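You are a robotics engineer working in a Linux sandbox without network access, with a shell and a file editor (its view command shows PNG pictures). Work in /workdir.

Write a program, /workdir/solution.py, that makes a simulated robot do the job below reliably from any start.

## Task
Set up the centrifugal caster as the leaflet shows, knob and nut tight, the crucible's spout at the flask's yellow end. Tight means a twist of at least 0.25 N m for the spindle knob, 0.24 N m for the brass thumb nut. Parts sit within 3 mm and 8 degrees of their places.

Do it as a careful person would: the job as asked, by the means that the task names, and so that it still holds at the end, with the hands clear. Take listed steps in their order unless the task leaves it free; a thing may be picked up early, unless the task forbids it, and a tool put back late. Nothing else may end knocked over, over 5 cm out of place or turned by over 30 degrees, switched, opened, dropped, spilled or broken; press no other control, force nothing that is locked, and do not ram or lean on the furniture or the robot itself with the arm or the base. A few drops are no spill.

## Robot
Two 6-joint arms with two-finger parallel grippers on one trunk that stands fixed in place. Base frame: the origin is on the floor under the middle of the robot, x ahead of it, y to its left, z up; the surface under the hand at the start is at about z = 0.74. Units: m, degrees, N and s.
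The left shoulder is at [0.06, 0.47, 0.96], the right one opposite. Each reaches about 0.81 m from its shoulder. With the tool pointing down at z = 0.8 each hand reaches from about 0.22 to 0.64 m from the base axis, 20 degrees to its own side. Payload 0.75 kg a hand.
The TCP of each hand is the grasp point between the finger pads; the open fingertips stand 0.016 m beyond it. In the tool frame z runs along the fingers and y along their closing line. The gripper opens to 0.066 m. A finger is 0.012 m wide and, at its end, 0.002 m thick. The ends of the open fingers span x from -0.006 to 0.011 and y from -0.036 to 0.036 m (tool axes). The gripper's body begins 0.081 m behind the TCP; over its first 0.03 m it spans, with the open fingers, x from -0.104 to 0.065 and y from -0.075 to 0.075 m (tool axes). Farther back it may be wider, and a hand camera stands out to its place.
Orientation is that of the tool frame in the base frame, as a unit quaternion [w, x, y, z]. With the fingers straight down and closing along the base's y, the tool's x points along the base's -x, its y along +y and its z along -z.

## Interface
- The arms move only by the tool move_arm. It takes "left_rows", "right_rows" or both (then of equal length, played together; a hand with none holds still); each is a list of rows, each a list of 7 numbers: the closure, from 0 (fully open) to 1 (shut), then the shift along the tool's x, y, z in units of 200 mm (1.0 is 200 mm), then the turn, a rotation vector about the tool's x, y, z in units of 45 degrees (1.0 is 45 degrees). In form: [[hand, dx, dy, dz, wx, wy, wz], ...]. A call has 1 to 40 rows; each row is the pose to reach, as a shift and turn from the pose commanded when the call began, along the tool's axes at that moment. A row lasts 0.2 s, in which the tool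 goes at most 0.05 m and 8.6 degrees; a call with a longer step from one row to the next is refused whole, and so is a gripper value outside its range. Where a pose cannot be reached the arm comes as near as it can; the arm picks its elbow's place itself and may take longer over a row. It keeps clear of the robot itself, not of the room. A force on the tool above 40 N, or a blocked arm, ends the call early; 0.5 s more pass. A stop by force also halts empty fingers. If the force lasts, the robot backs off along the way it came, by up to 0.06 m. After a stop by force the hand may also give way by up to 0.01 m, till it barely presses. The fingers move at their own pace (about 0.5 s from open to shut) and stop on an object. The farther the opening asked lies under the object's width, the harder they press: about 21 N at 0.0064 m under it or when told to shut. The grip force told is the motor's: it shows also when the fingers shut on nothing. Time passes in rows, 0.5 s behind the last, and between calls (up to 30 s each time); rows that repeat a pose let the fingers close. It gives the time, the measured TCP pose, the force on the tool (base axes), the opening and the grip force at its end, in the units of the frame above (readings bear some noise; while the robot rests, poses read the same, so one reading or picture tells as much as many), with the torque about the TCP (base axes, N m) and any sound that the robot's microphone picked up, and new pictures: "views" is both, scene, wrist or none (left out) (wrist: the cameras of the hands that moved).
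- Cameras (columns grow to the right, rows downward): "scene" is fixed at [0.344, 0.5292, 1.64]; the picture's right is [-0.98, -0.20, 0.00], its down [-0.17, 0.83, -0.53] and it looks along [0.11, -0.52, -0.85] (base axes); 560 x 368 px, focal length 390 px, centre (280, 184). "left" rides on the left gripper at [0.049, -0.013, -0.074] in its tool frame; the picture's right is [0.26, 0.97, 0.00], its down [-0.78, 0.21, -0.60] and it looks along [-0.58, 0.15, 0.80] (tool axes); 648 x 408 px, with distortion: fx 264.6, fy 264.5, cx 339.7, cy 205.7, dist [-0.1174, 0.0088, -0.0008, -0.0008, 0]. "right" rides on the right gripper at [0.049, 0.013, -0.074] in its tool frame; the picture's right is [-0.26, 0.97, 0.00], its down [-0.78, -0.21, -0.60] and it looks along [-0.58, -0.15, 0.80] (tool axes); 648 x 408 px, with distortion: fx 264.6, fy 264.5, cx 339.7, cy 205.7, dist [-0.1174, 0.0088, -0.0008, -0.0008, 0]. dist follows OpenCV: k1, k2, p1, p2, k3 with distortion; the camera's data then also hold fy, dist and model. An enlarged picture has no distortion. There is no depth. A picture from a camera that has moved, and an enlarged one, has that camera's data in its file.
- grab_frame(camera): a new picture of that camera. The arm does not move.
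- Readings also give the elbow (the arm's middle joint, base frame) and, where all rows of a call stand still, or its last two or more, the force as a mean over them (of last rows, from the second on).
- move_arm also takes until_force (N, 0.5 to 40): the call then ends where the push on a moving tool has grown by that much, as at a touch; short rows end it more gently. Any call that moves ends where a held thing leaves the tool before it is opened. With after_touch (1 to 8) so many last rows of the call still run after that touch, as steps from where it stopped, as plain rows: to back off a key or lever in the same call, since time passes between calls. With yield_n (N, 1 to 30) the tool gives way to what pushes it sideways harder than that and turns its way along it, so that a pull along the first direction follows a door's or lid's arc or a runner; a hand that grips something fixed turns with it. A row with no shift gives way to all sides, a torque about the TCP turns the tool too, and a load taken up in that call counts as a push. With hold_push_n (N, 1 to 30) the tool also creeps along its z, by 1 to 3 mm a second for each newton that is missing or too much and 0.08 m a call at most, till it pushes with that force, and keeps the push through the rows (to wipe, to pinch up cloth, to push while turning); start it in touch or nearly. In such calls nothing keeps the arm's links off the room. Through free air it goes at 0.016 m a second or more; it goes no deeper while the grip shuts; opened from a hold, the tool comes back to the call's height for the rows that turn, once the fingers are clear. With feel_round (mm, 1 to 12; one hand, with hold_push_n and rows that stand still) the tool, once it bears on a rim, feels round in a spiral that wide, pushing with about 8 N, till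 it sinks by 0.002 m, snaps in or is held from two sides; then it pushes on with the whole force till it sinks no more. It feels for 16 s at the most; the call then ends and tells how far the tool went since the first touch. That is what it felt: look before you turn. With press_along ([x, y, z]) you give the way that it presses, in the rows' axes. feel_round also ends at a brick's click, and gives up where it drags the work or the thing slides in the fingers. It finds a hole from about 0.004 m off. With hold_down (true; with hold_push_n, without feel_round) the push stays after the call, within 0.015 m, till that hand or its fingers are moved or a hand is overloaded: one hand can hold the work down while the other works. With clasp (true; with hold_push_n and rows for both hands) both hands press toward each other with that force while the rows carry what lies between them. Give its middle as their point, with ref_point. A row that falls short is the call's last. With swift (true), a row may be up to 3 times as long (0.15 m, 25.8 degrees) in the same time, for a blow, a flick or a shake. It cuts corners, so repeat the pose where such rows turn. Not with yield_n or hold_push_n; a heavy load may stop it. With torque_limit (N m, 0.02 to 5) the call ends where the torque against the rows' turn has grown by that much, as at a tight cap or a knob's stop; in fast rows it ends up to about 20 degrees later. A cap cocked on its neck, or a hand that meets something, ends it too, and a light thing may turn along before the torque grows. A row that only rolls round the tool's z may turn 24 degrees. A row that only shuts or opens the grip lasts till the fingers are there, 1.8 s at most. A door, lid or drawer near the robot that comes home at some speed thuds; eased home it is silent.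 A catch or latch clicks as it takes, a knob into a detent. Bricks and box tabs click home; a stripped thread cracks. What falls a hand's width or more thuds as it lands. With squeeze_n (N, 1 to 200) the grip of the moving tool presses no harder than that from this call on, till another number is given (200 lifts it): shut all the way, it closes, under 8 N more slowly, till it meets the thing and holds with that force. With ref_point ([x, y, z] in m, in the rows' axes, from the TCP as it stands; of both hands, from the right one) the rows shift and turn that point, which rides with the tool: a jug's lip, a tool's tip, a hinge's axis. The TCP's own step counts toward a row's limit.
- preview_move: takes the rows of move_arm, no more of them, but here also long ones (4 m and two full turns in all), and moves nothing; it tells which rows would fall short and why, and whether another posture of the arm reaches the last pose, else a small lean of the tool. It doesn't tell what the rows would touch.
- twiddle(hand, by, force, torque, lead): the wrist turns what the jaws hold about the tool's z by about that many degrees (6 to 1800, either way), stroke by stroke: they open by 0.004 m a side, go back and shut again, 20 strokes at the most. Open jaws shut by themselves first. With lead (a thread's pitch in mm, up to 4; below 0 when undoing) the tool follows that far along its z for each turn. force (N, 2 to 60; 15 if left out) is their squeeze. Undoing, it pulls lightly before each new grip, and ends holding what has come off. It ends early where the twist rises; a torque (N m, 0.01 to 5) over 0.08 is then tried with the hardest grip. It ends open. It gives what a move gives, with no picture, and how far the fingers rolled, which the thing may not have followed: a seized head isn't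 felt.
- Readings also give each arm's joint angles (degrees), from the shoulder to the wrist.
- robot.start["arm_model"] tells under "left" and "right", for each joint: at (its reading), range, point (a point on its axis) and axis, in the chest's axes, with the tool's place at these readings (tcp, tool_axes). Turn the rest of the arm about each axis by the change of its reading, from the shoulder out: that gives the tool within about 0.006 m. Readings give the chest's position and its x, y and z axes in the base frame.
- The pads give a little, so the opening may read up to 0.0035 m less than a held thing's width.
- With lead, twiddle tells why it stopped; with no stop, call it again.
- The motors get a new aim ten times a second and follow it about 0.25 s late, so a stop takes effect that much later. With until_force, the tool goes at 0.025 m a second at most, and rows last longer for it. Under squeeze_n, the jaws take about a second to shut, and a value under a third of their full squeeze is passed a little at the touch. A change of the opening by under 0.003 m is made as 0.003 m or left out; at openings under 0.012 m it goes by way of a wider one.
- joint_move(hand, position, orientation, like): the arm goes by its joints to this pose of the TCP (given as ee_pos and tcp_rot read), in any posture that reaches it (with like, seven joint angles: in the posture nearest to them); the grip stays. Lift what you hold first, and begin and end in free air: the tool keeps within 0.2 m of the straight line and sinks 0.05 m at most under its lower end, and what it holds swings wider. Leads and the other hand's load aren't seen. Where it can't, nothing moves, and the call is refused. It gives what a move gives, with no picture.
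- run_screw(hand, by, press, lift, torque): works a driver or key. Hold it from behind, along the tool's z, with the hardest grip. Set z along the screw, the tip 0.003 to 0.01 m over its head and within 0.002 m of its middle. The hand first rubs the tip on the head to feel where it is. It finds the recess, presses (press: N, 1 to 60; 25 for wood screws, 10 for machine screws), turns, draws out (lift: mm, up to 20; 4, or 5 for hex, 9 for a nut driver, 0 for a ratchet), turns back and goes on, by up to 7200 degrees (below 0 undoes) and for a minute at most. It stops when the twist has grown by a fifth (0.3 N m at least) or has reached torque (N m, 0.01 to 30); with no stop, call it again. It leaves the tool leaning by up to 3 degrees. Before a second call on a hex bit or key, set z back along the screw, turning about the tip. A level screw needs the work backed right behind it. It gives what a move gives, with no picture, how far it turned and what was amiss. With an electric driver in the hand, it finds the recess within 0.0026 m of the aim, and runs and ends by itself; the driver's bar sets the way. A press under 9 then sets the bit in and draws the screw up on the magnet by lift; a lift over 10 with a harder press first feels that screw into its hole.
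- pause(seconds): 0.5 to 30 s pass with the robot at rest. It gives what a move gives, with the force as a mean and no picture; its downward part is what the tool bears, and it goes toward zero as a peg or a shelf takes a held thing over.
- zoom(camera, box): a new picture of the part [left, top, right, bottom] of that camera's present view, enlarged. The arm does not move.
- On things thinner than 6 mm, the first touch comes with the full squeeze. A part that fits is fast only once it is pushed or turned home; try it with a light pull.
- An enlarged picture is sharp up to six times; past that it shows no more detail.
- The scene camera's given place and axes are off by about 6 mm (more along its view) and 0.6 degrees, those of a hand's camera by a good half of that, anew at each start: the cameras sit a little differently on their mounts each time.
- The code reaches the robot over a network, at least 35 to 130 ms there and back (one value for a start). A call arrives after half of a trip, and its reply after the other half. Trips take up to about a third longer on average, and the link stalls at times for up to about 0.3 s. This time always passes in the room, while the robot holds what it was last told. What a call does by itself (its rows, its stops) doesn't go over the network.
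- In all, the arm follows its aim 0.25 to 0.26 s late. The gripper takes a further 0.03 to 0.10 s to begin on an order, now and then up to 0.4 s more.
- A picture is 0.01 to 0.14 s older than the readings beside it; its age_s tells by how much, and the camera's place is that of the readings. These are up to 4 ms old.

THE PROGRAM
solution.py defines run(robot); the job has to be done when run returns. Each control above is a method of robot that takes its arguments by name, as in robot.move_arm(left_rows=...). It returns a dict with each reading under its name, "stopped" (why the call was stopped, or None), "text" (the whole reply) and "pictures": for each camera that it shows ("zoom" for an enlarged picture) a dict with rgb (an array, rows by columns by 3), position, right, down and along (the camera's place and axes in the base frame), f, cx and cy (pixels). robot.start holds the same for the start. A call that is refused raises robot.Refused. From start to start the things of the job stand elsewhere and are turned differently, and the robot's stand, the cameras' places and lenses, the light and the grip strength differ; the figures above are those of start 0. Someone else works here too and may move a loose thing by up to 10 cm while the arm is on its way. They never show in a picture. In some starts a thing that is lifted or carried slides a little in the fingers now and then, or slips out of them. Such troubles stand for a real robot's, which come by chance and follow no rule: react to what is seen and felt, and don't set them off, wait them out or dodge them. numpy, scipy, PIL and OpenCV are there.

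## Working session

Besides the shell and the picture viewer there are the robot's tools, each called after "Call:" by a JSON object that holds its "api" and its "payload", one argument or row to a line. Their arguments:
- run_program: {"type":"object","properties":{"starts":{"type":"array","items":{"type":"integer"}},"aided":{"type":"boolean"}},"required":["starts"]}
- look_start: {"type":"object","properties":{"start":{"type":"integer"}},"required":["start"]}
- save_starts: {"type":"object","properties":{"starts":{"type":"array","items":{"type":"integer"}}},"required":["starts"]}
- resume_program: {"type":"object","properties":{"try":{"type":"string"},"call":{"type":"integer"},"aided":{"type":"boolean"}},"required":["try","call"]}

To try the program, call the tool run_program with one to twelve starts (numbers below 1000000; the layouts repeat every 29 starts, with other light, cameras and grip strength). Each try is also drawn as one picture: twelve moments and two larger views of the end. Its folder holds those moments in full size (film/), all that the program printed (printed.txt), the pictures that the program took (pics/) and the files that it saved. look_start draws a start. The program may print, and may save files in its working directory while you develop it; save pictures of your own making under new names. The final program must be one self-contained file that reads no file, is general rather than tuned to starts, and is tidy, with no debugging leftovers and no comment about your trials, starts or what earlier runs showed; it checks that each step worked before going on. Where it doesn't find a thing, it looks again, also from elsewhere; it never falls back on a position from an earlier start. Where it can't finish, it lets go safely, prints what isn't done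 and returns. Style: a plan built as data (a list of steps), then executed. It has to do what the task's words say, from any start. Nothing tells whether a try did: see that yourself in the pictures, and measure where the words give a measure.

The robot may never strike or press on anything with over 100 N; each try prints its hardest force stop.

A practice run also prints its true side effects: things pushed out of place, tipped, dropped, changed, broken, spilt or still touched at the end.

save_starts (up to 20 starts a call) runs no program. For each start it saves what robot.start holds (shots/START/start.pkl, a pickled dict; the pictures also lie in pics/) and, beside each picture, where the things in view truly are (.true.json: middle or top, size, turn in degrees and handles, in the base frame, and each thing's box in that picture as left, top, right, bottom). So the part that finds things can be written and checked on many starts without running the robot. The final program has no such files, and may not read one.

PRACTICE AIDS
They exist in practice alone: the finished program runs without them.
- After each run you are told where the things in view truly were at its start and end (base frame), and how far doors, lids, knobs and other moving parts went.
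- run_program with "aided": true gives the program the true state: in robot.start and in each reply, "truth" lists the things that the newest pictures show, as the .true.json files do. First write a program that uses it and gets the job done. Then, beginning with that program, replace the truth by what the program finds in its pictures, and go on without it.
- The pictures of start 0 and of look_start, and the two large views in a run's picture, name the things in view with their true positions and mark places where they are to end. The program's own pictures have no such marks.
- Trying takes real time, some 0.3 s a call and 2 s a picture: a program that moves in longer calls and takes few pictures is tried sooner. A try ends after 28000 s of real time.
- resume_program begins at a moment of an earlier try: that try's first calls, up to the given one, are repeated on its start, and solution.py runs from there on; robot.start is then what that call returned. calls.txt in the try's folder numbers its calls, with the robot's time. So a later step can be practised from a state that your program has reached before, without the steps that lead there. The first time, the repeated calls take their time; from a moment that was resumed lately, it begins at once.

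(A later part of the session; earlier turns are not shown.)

```bash
cd /workdir && cat src/i_skills.py
```

```text
# ------------------------------------------------------------------ the skills

PITCH = 1.5 * MM
PLAY = slack(0.4, 0.2, 0.1, 1.5)
JOINT_DRAG = 0.15
# Tries at getting a part onto a pin: how far short of the pin it is aimed, how wide it sweeps, how deep it presses.
RUBS = np.array([(0, 3.5, 5.5), (2.5, 4.5, 6.5), (0, 3, 8), (3, 6, 6), (1, 4, 9), (2, 8, 7)]) * MM


class Seat(namedtuple("Seat", "anchor place entries loose aside swing")):
    """A part's place on the base or the arm, and the way there as the plan gives it."""

    @property
    def T(self):
        return self.anchor.T @ self.place

    def turned(self, angle):
        return self._replace(place=self.place @ pose(R=rz(angle)))

    def holding(self, hand, height, short=0.0):
        """The tool's pose that holds its part at this height over the seat, or so much nearer to the shoulder."""
        tool = self.T @ pose(UP * height) @ inv(hand.held.T)
        return pose(short * unit((hand.shoulder - wrist_of(tool)) * (1, 1, 0))) @ tool

    def miss(self, hand):
        return between(self.T, hand.T @ hand.held.T)

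    def catches(self, T):
        """Whether a part at T is on the seat's pin or within its rim."""
        miss = between(self.T, T)
        return norm(miss[:2]) < 6 * MM and -0.01 < miss[2] < self.entries[0] - 3 * MM

    def bears(self, T):
        """Whether a part at T sits on the seat; one that is down on its pins is centred by them."""
        miss = between(self.T, T)
        return norm(miss[:2]) < (2.5 if self.loose else 5) * MM and abs(miss[2]) < 3 * MM and norm(miss[3:]) < 6 * DEG


class Fitter(Workplace):
    """Takes parts from the bench and puts them on the caster."""

    # -------------------------------------------------------------- taking and letting go

    def approach(self, hand, part, grasp):
        hand.grip(grasp.opening)
        tight = [height for height in np.arange(0.06, 0.15, 0.02)
                 if min(self.clearance(hand, backed(part.T, grasp, height), grasp.opening, part)) < 0.012]
        self.travel(hand, backed(part.T, grasp, max(tight, default=0.04) + 0.02))
        if tight:
            self.look_at_caster(hand, self.rotor or self.base, hand.T[:3, 3], 0.012)
        for height, near, doubt in ((60, 15, 15), (24, 4, 5), (4, 3, 3)):
            hand.go(backed(part.T, grasp, height * MM), near * MM, near * MM, 0.01)
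            if not self.sight(hand, part, doubt * MM):
                self.miss(part, hand)
                raise Trouble(f"the {part.name} is not where it was")
        hand.go(part.T @ grasp.G, 1.5 * MM, 1.2 * MM, 3 * MM)
        if norm(between(hand.T, part.T @ grasp.G)[:3]) > 4 * MM:
            self.misgrasps[part.name, hand, grasp.width] += 1
            raise Trouble(f"the fingers do not get to the {part.name}")

    def pinch(self, hand, part, grasp):
        hand.grip(0.0)
        if abs(hand.gap + 1 * MM - grasp.width) > 3.5 * MM:
            self.misgrasps[part.name, hand, grasp.width] += 1
            raise Trouble(f"the fingers missed the {part.name}")

    def grab(self, part, move):
        hand, grasp = move.hand, move.grasp
        self.approach(hand, part, grasp)
        self.pinch(hand, part, grasp)
        middle = apply(inv(hand.T) @ part.T @ grasp.G, PAD)
        part.T, part.held = pose((0, -middle[1], 0)) @ inv(hand.T) @ part.T, True
        hand.held, hand.grasp, hand.load = part, grasp, part.load

    def lift(self, hand):
        part, grasp, lying = hand.held, hand.grasp, hand.T @ hand.held.T
        away = backed(hand.T @ inv(grasp.G), grasp, 0.04 if grasp.slant else 0.022)
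        hand.follow(hand.line(away, 8 * MM), free=False)
        if hand.T[2, 3] < away[2, 3] - 0.013 and hand.effort(hand.q, hand.load) > 0.88:
            hand.strength *= min(hand.effort(hand.q, hand.load), 0.98)
            self.set_down(hand, flattened(hand.T @ part.T, lying[2, 3]))
            raise Trouble(f"the {part.name} is too heavy to lift from there")
        self.check_held(hand)

    def check_held(self, hand):
        near = apply(hand.held.T, hand.held.shape.skin)
        self.find_held(hand, hand.picture(near[norm(near) < 0.1], 8 * MM))

    def let_go(self, hand):
        hand.grip(release_opening(hand.grasp))
        hand.empty()

    def lay_down(self, hand, goal):
        self.travel(hand, raised(goal, 0.02) @ inv(hand.held.T))
        try:
            self.check_held(hand)
        except Trouble:
            if not hand.holds():
                raise
        self.set_down(hand, goal)

    def set_down(self, hand, goal):
        part = hand.held
        hand.follow(hand.line(raised(goal, -2 * MM) @ inv(part.T), 4 * MM), free=False)
        if apply(hand.T @ part.T, part.shape.corners)[:, 2].min() > goal[2, 3] + 7 * MM:
            self.obstacles.append(Body(part.name, goal))
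            raise Trouble(f"something lies where the {part.name} was to be laid")
        self.let_go(hand)
        part.T = flattened(part.T, goal[2, 3])
        hand.rise(0.03, 0.01)
        if not self.sight(hand, part, 8 * MM):
            self.miss(part, hand)
            raise Trouble(f"the {part.name} did not stay where it was laid")

    def shift(self, part, move):
        """Take a part to another place on the bench."""
        self.grab(part, move)
        self.lift(move.hand)
        self.lay_down(move.hand, move.goal)

    def slide(self, part, move):
        """Draw a part nearer while the bench bears most of it."""
        self.grab(part, move)
        move.hand.load *= 0.35
        self.set_down(move.hand, move.goal)

    def put_aside(self, hand):
        grasp = hand.grasp._replace(G=inv(hand.held.T))
        move = stopover(self, Body(hand.held.name, hand.T @ hand.held.T), [Move(0, hand, grasp, None)])
        if not move.hand:
            raise Trouble(f"there is no place to lay the {hand.held.name} down")
        self.lay_down(hand, move.goal)

    def lower_anywhere(self, hand):
        """Let the held part down onto whatever is under it."""
        while apply(hand.T @ hand.held.T, hand.held.shape.corners)[:, 2].min() > BENCH + 3 * MM:
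            height = hand.T[2, 3]
            hand.rise(-6 * MM)
            if hand.T[2, 3] > height - 2 * MM:
                break
        self.let_go(hand)

    # -------------------------------------------------------------- putting parts on the caster

    def caster(self):
        return {self.base: slack(), self.rotor: PLAY} if self.rotor else {self.base: slack()}

    def around(self, hand, body, spot):
        """Points of a body near a spot, and as far from it as it takes to see some past what is held."""
        skin = apply(body.T, body.shape.skin)
        shown = apply(body.T, outline(hand.view, hand.T, body, self.screens(hand))[0])
        return np.vstack([skin[norm(skin - spot) < 0.07], shown[norm(shown - spot).argsort()[:90]]])

    def look_at_caster(self, hand, body, spot, doubt):
        focus = self.around(hand, body, spot)
        return len(focus) > 0 and self.look(hand, {body: None, **self.caster()}, doubt, focus)

    def look_at_seat(self, hand, seat, doubt):
        return self.look_at_caster(hand, seat.anchor, seat.T[:3, 3], doubt)

    def hover(self, hand, seat):
        """Bring the held part over its seat, coming from the shoulder's side and looking on the way."""
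        self.travel(hand, hand.eased(seat.holding(hand, seat.entries[0] + 0.03, seat.aside + 3 * MM)))
        seen = self.look_at_seat(hand, seat, 0.012)
        for height, short, near, pace in ((17, 0.4 * seat.aside, 4, 8), (7, 0, 2.5, 4)):
            hand.go(seat.holding(hand, seat.entries[0] + height * MM, short), near * MM, 4 * MM, pace * MM, 3)
            seen |= self.look_at_seat(hand, seat, near * MM if seen else 0.012)
        if not (seen or seat.aside):
            raise Trouble(f"the caster's {seat.anchor.name} does not show as it should")

    def bring(self, hand, seat, height):
        heights = np.linspace(seat.miss(hand)[2], height, len(hand.line(seat.holding(hand, height), 2.5 * MM)) + 1)
        hand.follow([hand.eased(seat.holding(hand, z)) for z in heights[1:]], free=False)

    def enter(self, hand, seat):
        """Get the held part onto each pin, and past each rim, that it meets on its way down."""
        ways, tries = [(0, 0, 0)] * 3 * seat.loose + list(RUBS), Counter()
        while True:
            miss = seat.miss(hand)
            ahead = seat.entries[seat.entries < miss[2] + 7 * MM * norm(miss[3:5]) + 2.5 * MM]
            if len(ahead) < len(seat.entries) and norm(miss[:2]) > 7 * MM:
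                raise Trouble(f"the {hand.held.name} has come down beside its seat")
            if not len(ahead):
                return
            entry = ahead[0]
            if tries[entry] == len(ways):
                raise Trouble(f"the {hand.held.name} does not go on")
            if tries[entry] and miss[2] > entry - 1.8 * MM or miss[2] > entry + 9 * MM:
                self.bring(hand, seat, entry + 6 * MM)
                self.look_at_seat(hand, seat, 2 * MM)
            short, radius, press = ways[tries[entry]]
            if radius:
                height = min(seat.miss(hand)[2], entry + 0.5 * MM)
                hand.rub(seat.holding(hand, height, short * (hand.load < HEAVY)), hand.held.T[:3, 3], radius, press)
            else:
                self.bring(hand, seat, entry - 6 * MM)
            self.look_at_seat(hand, seat, 2 * MM)
            tries[entry] += 1

    def swing_in(self, hand, seat):
        """Get the held part onto its first pin turned as suits the hand, and turn it back above the second."""
        def cost(angle):
            tool = seat.turned(angle).holding(hand, seat.entries[0] + 0.02)
            strain = strain_at(hand, hand.grasp, tool @ hand.held.T, 0.0, hand.load)
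            return strain + 2 * abs(angle) if self.passes(hand, tool, 0.015) else np.inf

        swing = min((seat.swing * k / 3 for k in (0, 1, -1, 2, -2, 3, -3)), key=cost)
        first, height = seat.turned(swing)._replace(entries=seat.entries[:1]), seat.entries[1] + 5 * MM
        self.hover(hand, first)
        self.enter(hand, first)
        self.bring(hand, first, height)
        self.look_at_seat(hand, seat, 2 * MM)
        for angles in np.linspace(swing, 0, round(abs(swing) / (8 * DEG)) * 8).reshape(-1, 8):
            hand.follow([hand.eased(seat.turned(angle).holding(hand, height)) for angle in angles], free=False)
            self.look_at_seat(hand, seat, 2 * MM)

    def lower(self, hand, seat):
        """Lower the held part onto its seat, a piece at a time, working it loose where it sticks."""
        lowest = 0.0 if seat.loose else -2 * MM
        for _ in range(8):
            height = max(seat.miss(hand)[2] - 0.016, lowest)
            self.bring(hand, seat, height)
            if seat.miss(hand)[2] > height + 6 * MM:
                hand.rub(seat.holding(hand, seat.miss(hand)[2]), hand.held.T[:3, 3], *RUBS[0, 1:])
                self.look_at_seat(hand, seat, 2 * MM)
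            if seat.miss(hand)[2] < (3 if height == lowest else 1.5) * MM:
                return

    def centre(self, hand, seat):
        """Lift the held part and set it down again till it is in the middle of its seat."""
        for near in np.linspace(0.9, 1.8, 8) * MM:
            self.look_at_seat(hand, seat, 2 * MM)
            if norm(seat.miss(hand)[:2]) < near:
                return
            hand.follow([raised(hand.T, 3 * MM)] + [seat.holding(hand, height * MM) for height in (4, 4, 4, 2, 0.5)],
                        free=False)

    def mount(self, hand, seat):
        """Put the held part on its seat and let go."""
        if not seat.catches(hand.T @ hand.held.T):
            self.lift(hand)
            (self.swing_in if seat.swing else self.hover)(hand, seat)
        self.enter(hand, seat)
        self.lower(hand, seat)
        if seat.loose:
            self.centre(hand, seat)
        self.let_go(hand)

    def inspect(self, hand, part, seat, pinned=False):
        """Rise till a part shows on its seat, or till two looks agree on where it is stuck or tilted.
        Of one that was let go down on its pins, fewer edges will do."""
        free, astray = {part: slack(2, 3, 2, 6 * (part.kind.symmetry < ROUND)), **self.caster()}, []
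        tilts = [np.eye(3)] + [turn(rz(k * np.pi / 4)[:, 0] * a * DEG) for k, a in product(range(8), (10, 22))]
        guesses = [[part.T]] + [[seat.T @ pose(UP * height, tilt) for tilt in tilts]
                                for height in np.arange(0, seat.entries[0] + 6 * MM, 5 * MM)]
        for _ in range(5):
            hand.rise(0.025, 6 * MM)
            part.T, screens = seat.T, self.screens(hand)
            if not in_sight(hand.view, hand.T, part, screens, 0.4):
                continue
            self.look_at_seat(hand, seat, 4 * MM)
            focus = np.vstack([apply(seat.T, part.shape.corners), self.around(hand, seat.anchor, seat.T[:3, 3])])
            if (self.look(hand, free, 3 * MM, focus) or pinned and part.support > 0.3) and seat.bears(part.T):
                return
            focus = np.vstack([focus, apply(raised(seat.T, seat.entries[0]), part.shape.corners)])
            picture = hand.picture(apply(inv(hand.T), focus), 0.015)
            settle(picture, hand.T, part, [[T] for T in astray] + guesses, screens, 0.015)
            foot = apply(inv(seat.T) @ part.T, part.shape.skin[norm(part.shape.skin) < 0.04])
            if foot[:, 2].min() > -3.5 * MM and self.measure(hand, picture, free, 6):
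                if seat.bears(part.T) or any(norm((part.T - T)[:3, 3]) < 3.5 * MM for T in astray):
                    return
                astray.append(part.T)
        part.T = seat.T
        self.miss(part, hand)
        raise Trouble(f"the {part.name} does not show on its seat")

    def search_seat(self, part, seat):
        """Look whether a part that has gone missing is on its seat."""
        _, hand, grasp, goal = best_move(self, part, None, seat.T)
        if hand:
            hand.grip(WIDEST)
            self.travel(hand, backed(goal, grasp, seat.entries[0] + 0.03))
            self.look_at_seat(hand, seat, 0.012)
            self.lost.remove(part)
            self.loose.append(part)
            with suppress(Trouble):
                self.inspect(hand, part, seat)

    # -------------------------------------------------------------- turning a thread

    def stroke_for(self, part, seat):
        """The hand, the grasp and the arc round the part's axis for the longest easy stroke."""
        best, yaws = (0.0, None, None, None), np.arange(-24, 24) * 7.5 * DEG
        for hand, lean in product(self.hands, LEANS[LEANS > 0]):
            grasp = grasp_for(PINCHES[part.name][0], 0.0, lean)
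            arc = []
            for yaw in yaws:
                easy = strain_at(hand, grasp, pose(part.T[:3, 3], rz(yaw))) < 3 and \
                    crowding(self, hand, part, grasp, pose(seat.T[:3, 3], rz(yaw)), False) < 2.5
                arc = (arc + [yaw])[-17:] if easy else []
                worth = len(arc) - 2 * grasp.cost
                if len(arc) > 3 and (worth > best[0] or not best[1]):
                    best = worth, hand, grasp, (arc[-1], arc[0])
        if not best[1]:
            raise Trouble(f"no hand can turn the {part.name}")
        return best[1:]

    def swing(self, hand, part, grasp, first, last):
        """Take the hand round the part's axis. Gives the twist against it at the end."""
        yaws = np.linspace(first, last, int(abs(last - first) / (7.6 * DEG)) + 2)[1:]
        aims, _ = hand.leads([hand.readings_for(pose(part.T[:3, 3], rz(yaw)) @ grasp.G) for yaw in yaws])
        hand.send(aims + aims[-1:] * 2)
        return hand.reply[hand.side + "_ft_torque"][2]

    def screw(self, part, seat, twist):
        """Turn a knob or nut down its thread, stroke by stroke, till it takes more than this twist."""
        hand, grasp, (first, last) = self.stroke_for(part, seat)
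        self.approach(hand, part, grasp._replace(G=inv(part.T) @ pose(part.T[:3, 3], rz(first)) @ grasp.G))
        readings, peaks = [], 0
        for _ in range(int(10 * 2 * np.pi / (first - last))):
            self.look(hand, {part: slack(0.3, 2, 0.1, 15), **self.caster()}, 3 * MM)
            near = between(seat.T, part.T)[2] < 2 * MM
            self.pinch(hand, part, grasp)
            drag = np.clip(np.percentile(readings, 30), 0.05, 0.25) if len(readings) > 4 else JOINT_DRAG
            yaw, felt = first, [0.0]
            while yaw > last + DEG and min(felt[-2:]) < 1.8 * twist:
                here, yaw = yaw, max(last, yaw - (7.5 if max(felt) > 0.08 else 15) * DEG) if near else last
                felt.append(self.swing(hand, part, grasp, here, yaw) - drag)
            hand.grip(grasp.opening)
            readings += [felt[1] + drag] * (not near)
            peaks += near * min(2, sum(torque > 1.05 * twist for torque in felt))
            if near and min(felt[-2:]) > 1.8 * twist or peaks >= 4:
                hand.rise(0.025, 6 * MM)
                return
            part.T = part.T @ pose(UP * PITCH * (yaw - first) / (2 * np.pi), rz(yaw - first))
            self.swing(hand, part, grasp, yaw, first)
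            hand.go(pose(part.T[:3, 3], rz(first)) @ grasp.G, 2 * MM, 2 * MM, 3 * MM)
        raise Trouble(f"the {part.name} does not get tight")
```

```bash
cd /workdir && cat src/h_grasp.py src/j_plan.py
```

```text
# ------------------------------------------------------------------ choosing grasps

# Where the fingers take a part, in its own frame (mm, degrees): the place of the pads, the headings that
# they may lean toward, the part's width there, the least height of a fingertip, the opening to come with,
# the cants to choose from, and a cost.
Pinch = namedtuple("Pinch", "at headings width tip opening cants cost")
LEVEL, CANTED = (0,), (0, -7, 7)
PINCHES = {
    "arm": [Pinch((24, 0, 0), (0, 180), 40, 1, 54, (0, -4, 4, -8, 8), 0)],
    "collar": [Pinch((0, 0, 0), (0,), 32, 1.5, 52, LEVEL, 0)],
    "knob": [Pinch((0, 0, 0), (22.5,), 41, 5, 58, LEVEL, 0)],
    "large weight": [Pinch((0, 0, 0), (0,), 52, 1.5, 66, LEVEL, 0)],
    "small weight": [Pinch((0, 0, 0), (0,), 40, 1.5, 58, LEVEL, 0)],
    "nut": [Pinch((0, 0, 0), (15,), 30.5, 3, 48, LEVEL, 0)],
    "carriage": [Pinch((0, 0, 0), (0,), 49.6, 2, 66, CANTED, 0), Pinch((29.6, 0, 0), (90, -90), 4.3, 10, 15, LEVEL, 1.5)],
    "cradle": [Pinch((0, 0, 0), (0,), 56, 5, 66, CANTED, 0), Pinch((0, 14, 0), (90, -90), 40, 2, 50, LEVEL, 0.5)],
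    "crucible": [Pinch((2, 0, 20), (0, 180), 38, 12, 56, CANTED, 0)]
    + [Pinch((0.6, 14.5 * side, 17), (-90 * side,), 52.6, 11, 66, LEVEL, 2) for side in (-1, 1)],
    "flask": [Pinch((0, 0, 22), (0, 180), 50, 8, 66, (0, -8, 8, -16, 16, -22, 22), 0)],
}
# For sliding alone: the arm by its end plate or its rod, a disc with the shut fingertips in its hole.
DRAGS = {name: [Pinch((0.8, 0, 0), (0,), 0, KINDS[name].shape.corners[:, 2].max() / MM - 3.5, 0, CANTED, 2)]
         for name in ("collar", "knob", "large weight", "small weight", "nut")}
DRAGS["arm"] = [Pinch((179.5, 0, 0), (90, -90), 5, 22, 24, LEVEL, 2),
                Pinch((-120, 0, 0), (0, 90, 180, -90), 8, 20, 26, LEVEL, 2)]
PAD = np.array([3.5, 0, 10]) * MM
TO_EDGE = 0.275  # from the caster's spindle to the front of the bench that it is bolted to
LEANS = np.arange(-24, 49, 4) * DEG
Grasp = namedtuple("Grasp", "G width opening cost slant")
Move = namedtuple("Move", "cost hand grasp goal")
NO_MOVE = Move(np.inf, None, None, None)


def grasp_for(pinch, heading, lean, cant=0.0):
    """G is the tool's pose in the part's frame."""
    R = tool_turn(heading, lean, cant)
    tips = oblong(-1.3, 8.7, -pinch.opening / 2, pinch.opening / 2, 15) @ R.T
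    at = np.maximum(pinch.at - R @ PAD / MM, (-np.inf, -np.inf, pinch.tip - tips[:, 2].min()))
    cost = pinch.cost + ((lean / DEG - 10) / 30) ** 2 + 1.5 * (cant / DEG / max(*pinch.cants, 1)) ** 2
    return Grasp(pose(at * MM, R), pinch.width * MM, pinch.opening * MM, cost, 0.0)


@lru_cache(None)
def grasps(name, sliding):
    def clear(grasp):
        skin, jaws = apply(inv(grasp.G), shape.skin), jaws_shape(round(release_opening(grasp) / MM))
        return min(GRIPPER.distance(skin), shape.distance(apply(grasp.G, GRIPPER.skin))) > 4 * MM \
            and (jaws.distance(skin) > MM or not grasp.width)

    shape, pinches = KINDS[name].shape, PINCHES[name] + DRAGS.get(name, []) * sliding
    return list(filter(clear, (grasp_for(pinch, heading * DEG, lean, cant * DEG) for pinch in pinches
                               for heading, lean, cant in product(pinch.headings, LEANS, pinch.cants)
                               if pinch.width or lean > 22 * DEG)))


def release_opening(grasp):
    return min(grasp.opening, grasp.width + 0.01)


def backed(T, grasp, height):
    """The tool's pose at this height on its way to a part at T: straight down, or slanting under the arm."""
    tool = T @ grasp.G
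    return pose(height * UP + min(height, 0.06) * grasp.slant * unit(tool[:3, 0] * (1, 1, 0))) @ tool


def strain_at(hand, grasp, T, lift=0.04, load=0.0, taking=False):
    """The strain with a part at T and above it. The heavy arm may be tipped a little on its way onto the spindle."""
    on_bench = T[2, 3] < BENCH + 0.03
    for angle in np.arange(0, -13, -2.5) if load > HEAVY and not (taking or on_bench) else (0,):
        tool = hand.tipped(T @ grasp.G, T[:3, 3], angle * DEG) if angle else T @ grasp.G
        strain = hand.strain(tool, load, taking and on_bench)
        if strain < np.inf:
            strain = max(strain, hand.strain(raised(tool, lift), load))
        if strain < np.inf:
            break
    return strain - angle


def stances(hand, part, grasp, T, taking, lift=0.04, below=np.inf):
    """The poses like T in which the hand reaches the part with this grasp, by their cost."""
    count = min(part.kind.symmetry, 24)
    alike = [T @ pose(R=rz(2 * np.pi * k / count)) for k in range(count)]
    costs = [(strain_at(hand, grasp, A, lift, part.load, taking), A) for A in alike]
    return sorted((stance for stance in costs if stance[0] < below), key=itemgetter(0))


def crowding(place, hand, part, grasp, T, taking):
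    """The cost of tight room and a blocked view on the way to a part at T; infinite where there is no way."""
    fingers, body, lifting = 1.0, 1.0, taking and T[2, 3] < BENCH + 0.03
    overlap = max(0, -place.gap_around(T, part.shape, part)) if lifting else 0
    for height in (0.001 if taking else 0.004, *np.arange(0.02, max(0.07, BENCH + 0.13 - T[2, 3]), 0.02)):
        tool = backed(T, grasp, height)
        fingers, body = np.minimum((fingers, body), place.clearance(
            hand, tool, grasp.opening if taking else release_opening(grasp), part))
        if lifting and height > 0.01:
            fingers = min(fingers, place.gap_around(tool @ inv(grasp.G), part.shape, part) + overlap + 2 * MM)
        if fingers < 0.5 * MM or body < 3 * MM:
            return np.inf
    hidden = 0.0
    if place.rotor:
        on_arm, (x, y, z) = inv(place.rotor.T) @ T, 0.7 * part.shape.corners.max(0)
        eye = (on_arm @ grasp.G @ hand.mount)[:3, 3]
        hidden = place.rotor.shape.hides(eye, apply(on_arm, oblong(-x, x, -y, y, z)), 0).mean()
    return max(0, 2 - body / 0.008) ** 2 + max(0, 1.25 - fingers / 0.004) ** 2 + 6 * hidden ** 2


def roomiest(place, hand, part, grasp, options, taking):
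    """Of these stances the cheapest: its cost, the part's pose and the grasp, made slanting or narrow if need be."""
    best = np.inf, None, grasp
    slants = (0, 0.6, 1.4) if taking and place.rotor else (0,)
    openings = [grasp.opening] + [release_opening(grasp)] * (taking and release_opening(grasp) < grasp.opening)
    for (cost, T), slant, (narrow, opening) in product(options, slants, enumerate(openings)):
        if cost + slant + narrow < best[0]:
            varied = grasp._replace(slant=slant, opening=opening)
            cost += slant + narrow + crowding(place, hand, part, varied, T, taking)
            best = min(best, (cost, T, varied), key=itemgetter(0))
    return best


def moves(place, part, start, goal, lift=0.04):
    """The ways to take a part from `start` to `goal` in one grasp, cheapest first. Either may be None."""
    def estimates(hand, grasp):
        """Ever closer lower bounds of the cost, and with the last one the move."""
        cost = grasp.cost + place.misgrasps[part.name, hand, grasp.width]
        yield cost, None
        ends = [(0, None)] if goal is None else stances(hand, part, grasp, goal, False, lift)
        begins = ends and ([(0, None)] if start is None else stances(hand, part, grasp, start, True))
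        yield cost + (0.5 * begins[0][0] + ends[0][0] if begins else np.inf), None
        putting, end, _ = (0, None, None) if goal is None else roomiest(place, hand, part, grasp, ends, False)
        yield cost + putting + 0.5 * begins[0][0], None
        taking, begin, grasp = (0, None, grasp) if start is None else roomiest(place, hand, part, grasp, begins, True)
        alike = np.eye(4) if begin is None else inv(start) @ begin
        cost += putting + 0.5 * taking
        yield cost, Move(cost, hand, grasp._replace(G=alike @ grasp.G), None if goal is None else end @ inv(alike))

    queue = [(0, number, None, estimates(*choice))
             for number, choice in enumerate(product(place.hands, grasps(part.name, part.sliding)))]
    while queue and queue[0][0] < np.inf:
        _, number, move, further = heappop(queue)
        if move:
            yield move
        else:
            cost, move = next(further)
            heappush(queue, (cost, number, move, further))


def free_poses(place, part):
    """Poses on the open bench, clear of the things, the arm's place and the bench's edge, each with a cost."""
    taken = np.ones(GRID.shape[:2], np.uint8)
    for thing in [thing for thing in place.things() if thing is not part] + [Body("arm", place.base.T)]:
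        cells = (apply(thing.T, thing.shape.corners)[:, 1::-1] - GRID[0, 0, ::-1]) / CELL
        cv2.fillConvexPoly(taken, cv2.convexHull(cells.astype(np.int32)), 0)
    room = cv2.distanceTransform(taken, cv2.DIST_L2, 5) * CELL
    x, y = place.base.T[:2, 3]
    room[(GRID[..., 0] < max(0.2, x - TO_EDGE + 0.01)) | (GRID[..., 0] > x + 0.07) | (abs(GRID[..., 1] - y) > 0.36)] = 0
    yaws = np.arange(0, 2 * np.pi / part.kind.symmetry - 0.01, np.pi / (12 if part.name == "arm" else 6))
    poses = []
    for spot, yaw in product(GRID[::8, ::10][room[::8, ::10] > 0.03], yaws):
        T = pose((*spot, BENCH), rz(yaw))
        cells = ((apply(T, part.shape.skin)[:, :2] - GRID[0, 0]) / CELL).astype(int)
        least = room[tuple(np.clip(cells, 0, np.array(room.shape) - 1).T)].min()
        brink = max(0, x - TO_EDGE + 0.11 - spot[0])
        if least > 8 * MM and brink < 0.06:
            poses.append(((max(0, 0.04 - least) / 0.02) ** 2 + (brink / 0.03) ** 2 + 2 * norm(spot - part.T[:2, 3]), T))
    return poses


def best_move(place, part, start, goal, lift=0.04):
    return next(moves(place, part, start, goal, lift), NO_MOVE)


def pickups(place, part, most=24):
    return list(islice(moves(place, part, part.T, None), most))


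def stopover(place, part, firsts, then=NO_MOVE, toward=None):
    """The best move, with one of the `firsts` grasps, to a free place: one where the move `then` can begin,
    or one that is nearer to the hand `toward`."""
    options = free_poses(place, part) if firsts else []
    if toward:
        options = [(cost + 20 * abs(norm(T[:2, 3] - toward.shoulder[:2]) - 0.45), T) for cost, T in options
                   if norm((T - part.T)[:3, 3]) > 0.04]
    elif part.name == "flask" and place.rest:
        options = [(cost + 2, T) for cost, T in options]
        options += [(0, raised(place.rest.T @ pose(R=rz(a)), FLASK_ON_REST)) for a in (0, np.pi)]
    best = NO_MOVE
    for cost, T in sorted(options, key=itemgetter(0)):
        if then.hand and cost < best.cost:
            stands = stances(then.hand, part, then.grasp, T, True, below=best.cost - cost)
            cost += roomiest(place, then.hand, part, then.grasp, stands, True)[0]
        for taking, hand, grasp, _ in firsts:
            extra = cost + taking - firsts[0].cost
            if extra < best.cost:
                stands = [(strain, A) for strain, A in stances(hand, part, grasp, T, False, below=best.cost - extra)
                          if hand.gets_to(A @ grasp.G)]
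                putting, end, _ = roomiest(place, hand, part, grasp, stands, False)
                best = min(best, Move(extra + putting - 0.3, hand, grasp, end), key=itemgetter(0))
    return best


def slide_for(place, part):
    """The move that slides a part over the bench toward the shoulder, away from the trunk and from other things."""
    def awkward(T):
        at = apply(T, middle)
        reach = norm(at[:2] - hand.shoulder[:2])
        return max(reach, 0.5) + 2 * max(0, 0.29 - at[0]) - place.gap_around(T, part.shape, part)

    def clear(T):
        x, y, _ = T[:3, 3] - place.base.T[:3, 3]
        return (x > 0.06 - TO_EDGE or T[0, 3] > part.T[0, 3]) and (abs(y) < 0.3 or y * (T - part.T)[1, 3] < 0) \
            and place.gap_around(T, part.shape, part) > least \
            and strain_at(hand, grasp, T) + crowding(place, hand, part, grasp, T, False) < np.inf

    part.sliding, middle = True, np.array(PINCHES[part.name][0].at) * MM
    firsts, best = pickups(place, part), NO_MOVE
    part.sliding, least = False, min(8 * MM, place.gap_around(part.T, part.shape, part) - MM)
    for (cost, hand, grasp, _), way, spin in product(firsts[::6], np.arange(16) * np.pi / 8, (0, -2, 2, -4, 4)):
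        pivot, last = (part.T @ grasp.G)[:3, 3], awkward(part.T)
        arm = (pivot - apply(part.T, middle)) * (1, 1, 0)
        trail = np.cross(arm, rz(way)[:, 0])[2] / (arm @ arm + 0.008) + spin * (norm(arm) < 0.05)
        for distance in np.arange(1, 10) * 0.012:
            T = pose(pivot + rz(way)[:, 0] * distance, rz(trail * distance)) @ pose(-pivot) @ part.T
            if awkward(T) > last - 2 * MM or not clear(T):
                break
            last = awkward(T)
            best = min(best, Move(0.2 * cost + 0.1 * abs(spin) + 100 * last, hand, grasp, T), key=itemgetter(0))
    return best


# ------------------------------------------------------------------ the plan

# seat: the part's place on the base or the arm; thread: how far over it the part is left, to be screwed down;
# entries: how far over that it meets a pin or a rim; loose: no pin centres it; aside: from how far to the side
# it comes, where it would hide its seat; swing: how far it may be turned above its last pin. In mm, degrees, N m.
Task = namedtuple("Task", "action part on seat entries loose aside swing thread twist",
                  defaults=[None, None, (), False, 0, 0, 0, 0])
PLAN = [
    Task("locate", "base"),
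    Task("find", "parts"),
    Task("make room for", "arm"),
    Task("fit", "arm", "base", (0, 0, 62), entries=[38, 9], aside=70, swing=24),
    Task("fit", "collar", "base", (0, 0, 74), entries=[26]),
    Task("fit", "knob", "base", (0, 0, 84), entries=[7], thread=9),
    Task("tighten", "knob", "base", (0, 0, 84), entries=[16], twist=0.25),
    Task("fit", "large weight", "arm", (-120, 0, 12), entries=[52.5]),
    Task("fit", "large weight", "arm", (-120, 0, 24), entries=[40.5]),
    Task("fit", "small weight", "arm", (-120, 0, 36), entries=[28.5]),
    Task("fit", "nut", "arm", (-120, 0, 48), entries=[9.5], thread=7),
    Task("tighten", "nut", "arm", (-120, 0, 48), entries=[16.5], twist=0.24),
    Task("fit", "cradle", "arm", (142, 0, 12), entries=[7]),
    Task("fit", "carriage", "arm", (68, 0, 12), entries=[7]),
    Task("fit", "crucible", "arm", (68, 0, 20), entries=[8], loose=True),
    Task("fit", "flask", "arm", (142, 0, 21), entries=[45, 32], loose=True),
]
FITS = [task for task in PLAN if task.action == "fit"]
ATTEMPTS = 8


class Job(Fitter):
    def seat_of(self, task):
        return Seat(self.base if task.on == "base" else self.rotor, pose((task.seat + UP * task.thread) * MM),
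                    np.array(task.entries) * MM, task.loose, task.aside * MM, task.swing * DEG)

    def part_for(self, task):
        """A loose part of the kind that the step needs. What has gone missing is searched for first."""
        seat = self.seat_of(task)
        self.search_lost()
        for part in [part for part in self.lost if part.name == task.part]:
            self.search_seat(part, seat)
        parts = [part for part in self.loose if part.name == task.part]
        if not parts:
            raise Trouble(f"no {task.part} is to be seen")
        return min(parts, key=lambda part: norm((part.T - seat.T)[:3, 3]))

    def search_lost(self):
        for part in list(self.lost):
            if not self.survey([part.name], part.T[:3, 3]):
                self.lost.remove(part)

    def ready_move(self, part, goal, lift):
        """The move that takes the part to its goal, after laying it down elsewhere if that helps."""
        ideal = best_move(self, part, None, goal, lift)
        for tolerance in (3, 5, 7, np.inf, np.inf) if ideal.hand else ():
            self.draw_out(part)
            direct = best_move(self, part, part.T, goal, lift)
            if direct.cost < ideal.cost + tolerance:
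                return direct
            detour = stopover(self, part, pickups(self, part), ideal)
            if not detour.hand and direct.cost > ideal.cost + 7:
                detour = stopover(self, part, pickups(self, part, 400), ideal)
                detour = detour if detour.hand else self.cleared_stopover(part, ideal)
            if direct.hand and not detour.hand:
                return direct
            detour = detour if detour.hand else stopover(self, part, pickups(self, part), toward=ideal.hand)
            if detour.hand:
                self.shift(part, detour)
        raise Trouble(f"no grasp takes the {part.name} to its place")

    def draw_out(self, part):
        """Slide a part that cannot be picked up to a better place."""
        move = NO_MOVE if pickups(self, part, 1) else slide_for(self, part)
        if move.hand:
            self.slide(part, move)

    def cleared_stopover(self, part, then):
        """A stopover that is made free by laying the parts there aside."""
        others = [other for other in self.loose if other is not part and other.name not in ("arm", "flask")]
        firsts = pickups(self, part, 400)
        with self.imagine(without=others):
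            wanted = stopover(self, part, firsts, then)
        if not wanted.hand:
            return wanted
        kept_free = Body(part.name, wanted.goal)
        for other in others:
            if part.shape.distance(apply(inv(wanted.goal) @ other.T, other.shape.skin)) < 0.025:
                firsts = pickups(self, other)
                self.obstacles.append(kept_free)
                aside = stopover(self, other, firsts)
                self.obstacles.pop()
                if aside.hand:
                    self.shift(other, aside)
        return stopover(self, part, pickups(self, part, 400), then)

    def put_on(self, part, seat):
        """Take a part to its seat and see that it sits there."""
        move = self.ready_move(part, seat.T, seat.entries[0] + 0.03)
        hand, seat = move.hand, seat._replace(place=inv(seat.anchor.T) @ move.goal)
        self.grab(part, move)
        try:
            self.mount(hand, seat)
        except Trouble as trouble:
            fell_on = part.held and not hand.holds() and norm(seat.miss(hand)[:2]) < 0.01
            if not (fell_on or part.held and seat.catches(hand.T @ part.T) and not seat.loose):
                raise
            print(f"fit the {part.name}: {trouble}")
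            self.let_go(hand)
            self.recover()
        self.inspect(hand, part, seat, seat.bears(part.T) and not seat.loose)
        if not seat.bears(part.T):
            raise Trouble(f"the {part.name} does not sit right")

    def attach(self, part):
        """Count a part as one with the arm from now on."""
        self.loose = [other for other in self.loose if other is not part]
        if self.rotor:
            self.rotor.shape = self.rotor.shape.joined(part.shape, inv(self.rotor.T) @ part.T)
        else:
            self.rotor = part

    @contextmanager
    def imagine(self, tasks=(), without=()):
        """For a while, think of these steps, from the first on, as done and of these parts as gone."""
        loose, rotor = self.loose, self.rotor
        self.loose = [part for part in loose if part not in without]
        for task in tasks:
            self.attach(Body(task.part, self.seat_of(task).T))
        yield
        self.loose, self.rotor = loose, rotor

    # -------------------------------------------------------------- the steps

    def locate(self, _):
        self.base = None
        for hand in self.hands:
            hand.jump(joints_for(hand.shoulder, hand.home))
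        self.find_base()

    def find(self, _):
        wanted = Counter(task.part for task in FITS) - Counter(part.name for part in self.loose)
        missing = self.survey(sorted(wanted.elements(), key=lambda name: -KINDS[name].patch[4]))
        if missing:
            raise Trouble("not to be seen: " + ", ".join(missing))
        self.find_leaflet()

    def make_room_for(self, _):
        """Move away the parts that would be hard to get at once the arm is on."""
        self.search_lost()
        arm = [part for part in self.loose if part.name == "arm"]
        for part in [part for part in self.loose if part not in arm]:
            number = max(k for k, task in enumerate(FITS) if task.part == part.name)
            with self.imagine(FITS[:number], arm):
                later = best_move(self, part, part.T, None)
            if later.cost < 1 and not later.grasp.slant:
                continue
            self.draw_out(part)
            firsts = pickups(self, part)
            if firsts and (later.cost > firsts[0].cost + 1 or later.grasp.slant):
                with self.imagine(FITS[:number]):
                    detour = stopover(self, part, firsts, best_move(self, part, None, self.seat_of(FITS[number]).T))
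                if detour.hand:
                    self.shift(part, detour)

    def fit(self, task):
        seat, part = self.seat_of(task), self.part_for(task)
        if not seat.bears(part.T):
            self.put_on(part, seat)
        if not task.thread:
            self.attach(part)

    def tighten(self, task):
        part = self.part_for(task)
        self.screw(part, self.seat_of(task), task.twist)
        self.attach(part)

    # -------------------------------------------------------------- when a step goes wrong

    def recover(self):
        """Get the hands free of whatever they touch, and lay down what they hold."""
        for hand in self.hands:
            if hand.held and not hand.holds():
                self.miss(hand.held, hand)
            if not hand.held:
                hand.grip(min(WIDEST, hand.gap + 0.012))
            if hand.T[2, 3] < 1.0 and not (self.base and self.passes(hand, hand.T, 0.019)):
                hand.rise(0.06, 0.01)
            hand.renew_aim()
            if hand.held:
                self.put_aside(hand)

    def carry_out(self, task):
        """Do a step, trying again where it goes wrong. Gives whether it is done."""
        for attempt in range(ATTEMPTS):
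            try:
                if attempt:
                    self.recover()
                getattr(self, task.action.replace(" ", "_"))(task)
                return True
            except (Trouble, self.robot.Refused) as trouble:
                print(f"{task.action} the {task.part}: {trouble}")
        return False

    def withdraw(self):
        for attempt in range(5):
            with suppress(Trouble, self.robot.Refused):
                for hand in self.hands:
                    if hand.held and attempt > 2:
                        self.lower_anywhere(hand)
                self.recover()
                for hand in self.hands:
                    self.travel(hand, hand.home)
                return


def run(robot):
    job = Job(robot)
    left = list(dropwhile(job.carry_out, PLAN))
    job.withdraw()
    print("Not done: " + "; ".join(f"{task.action} the {task.part}" for task in left) if left
          else "The caster is set up.")
```

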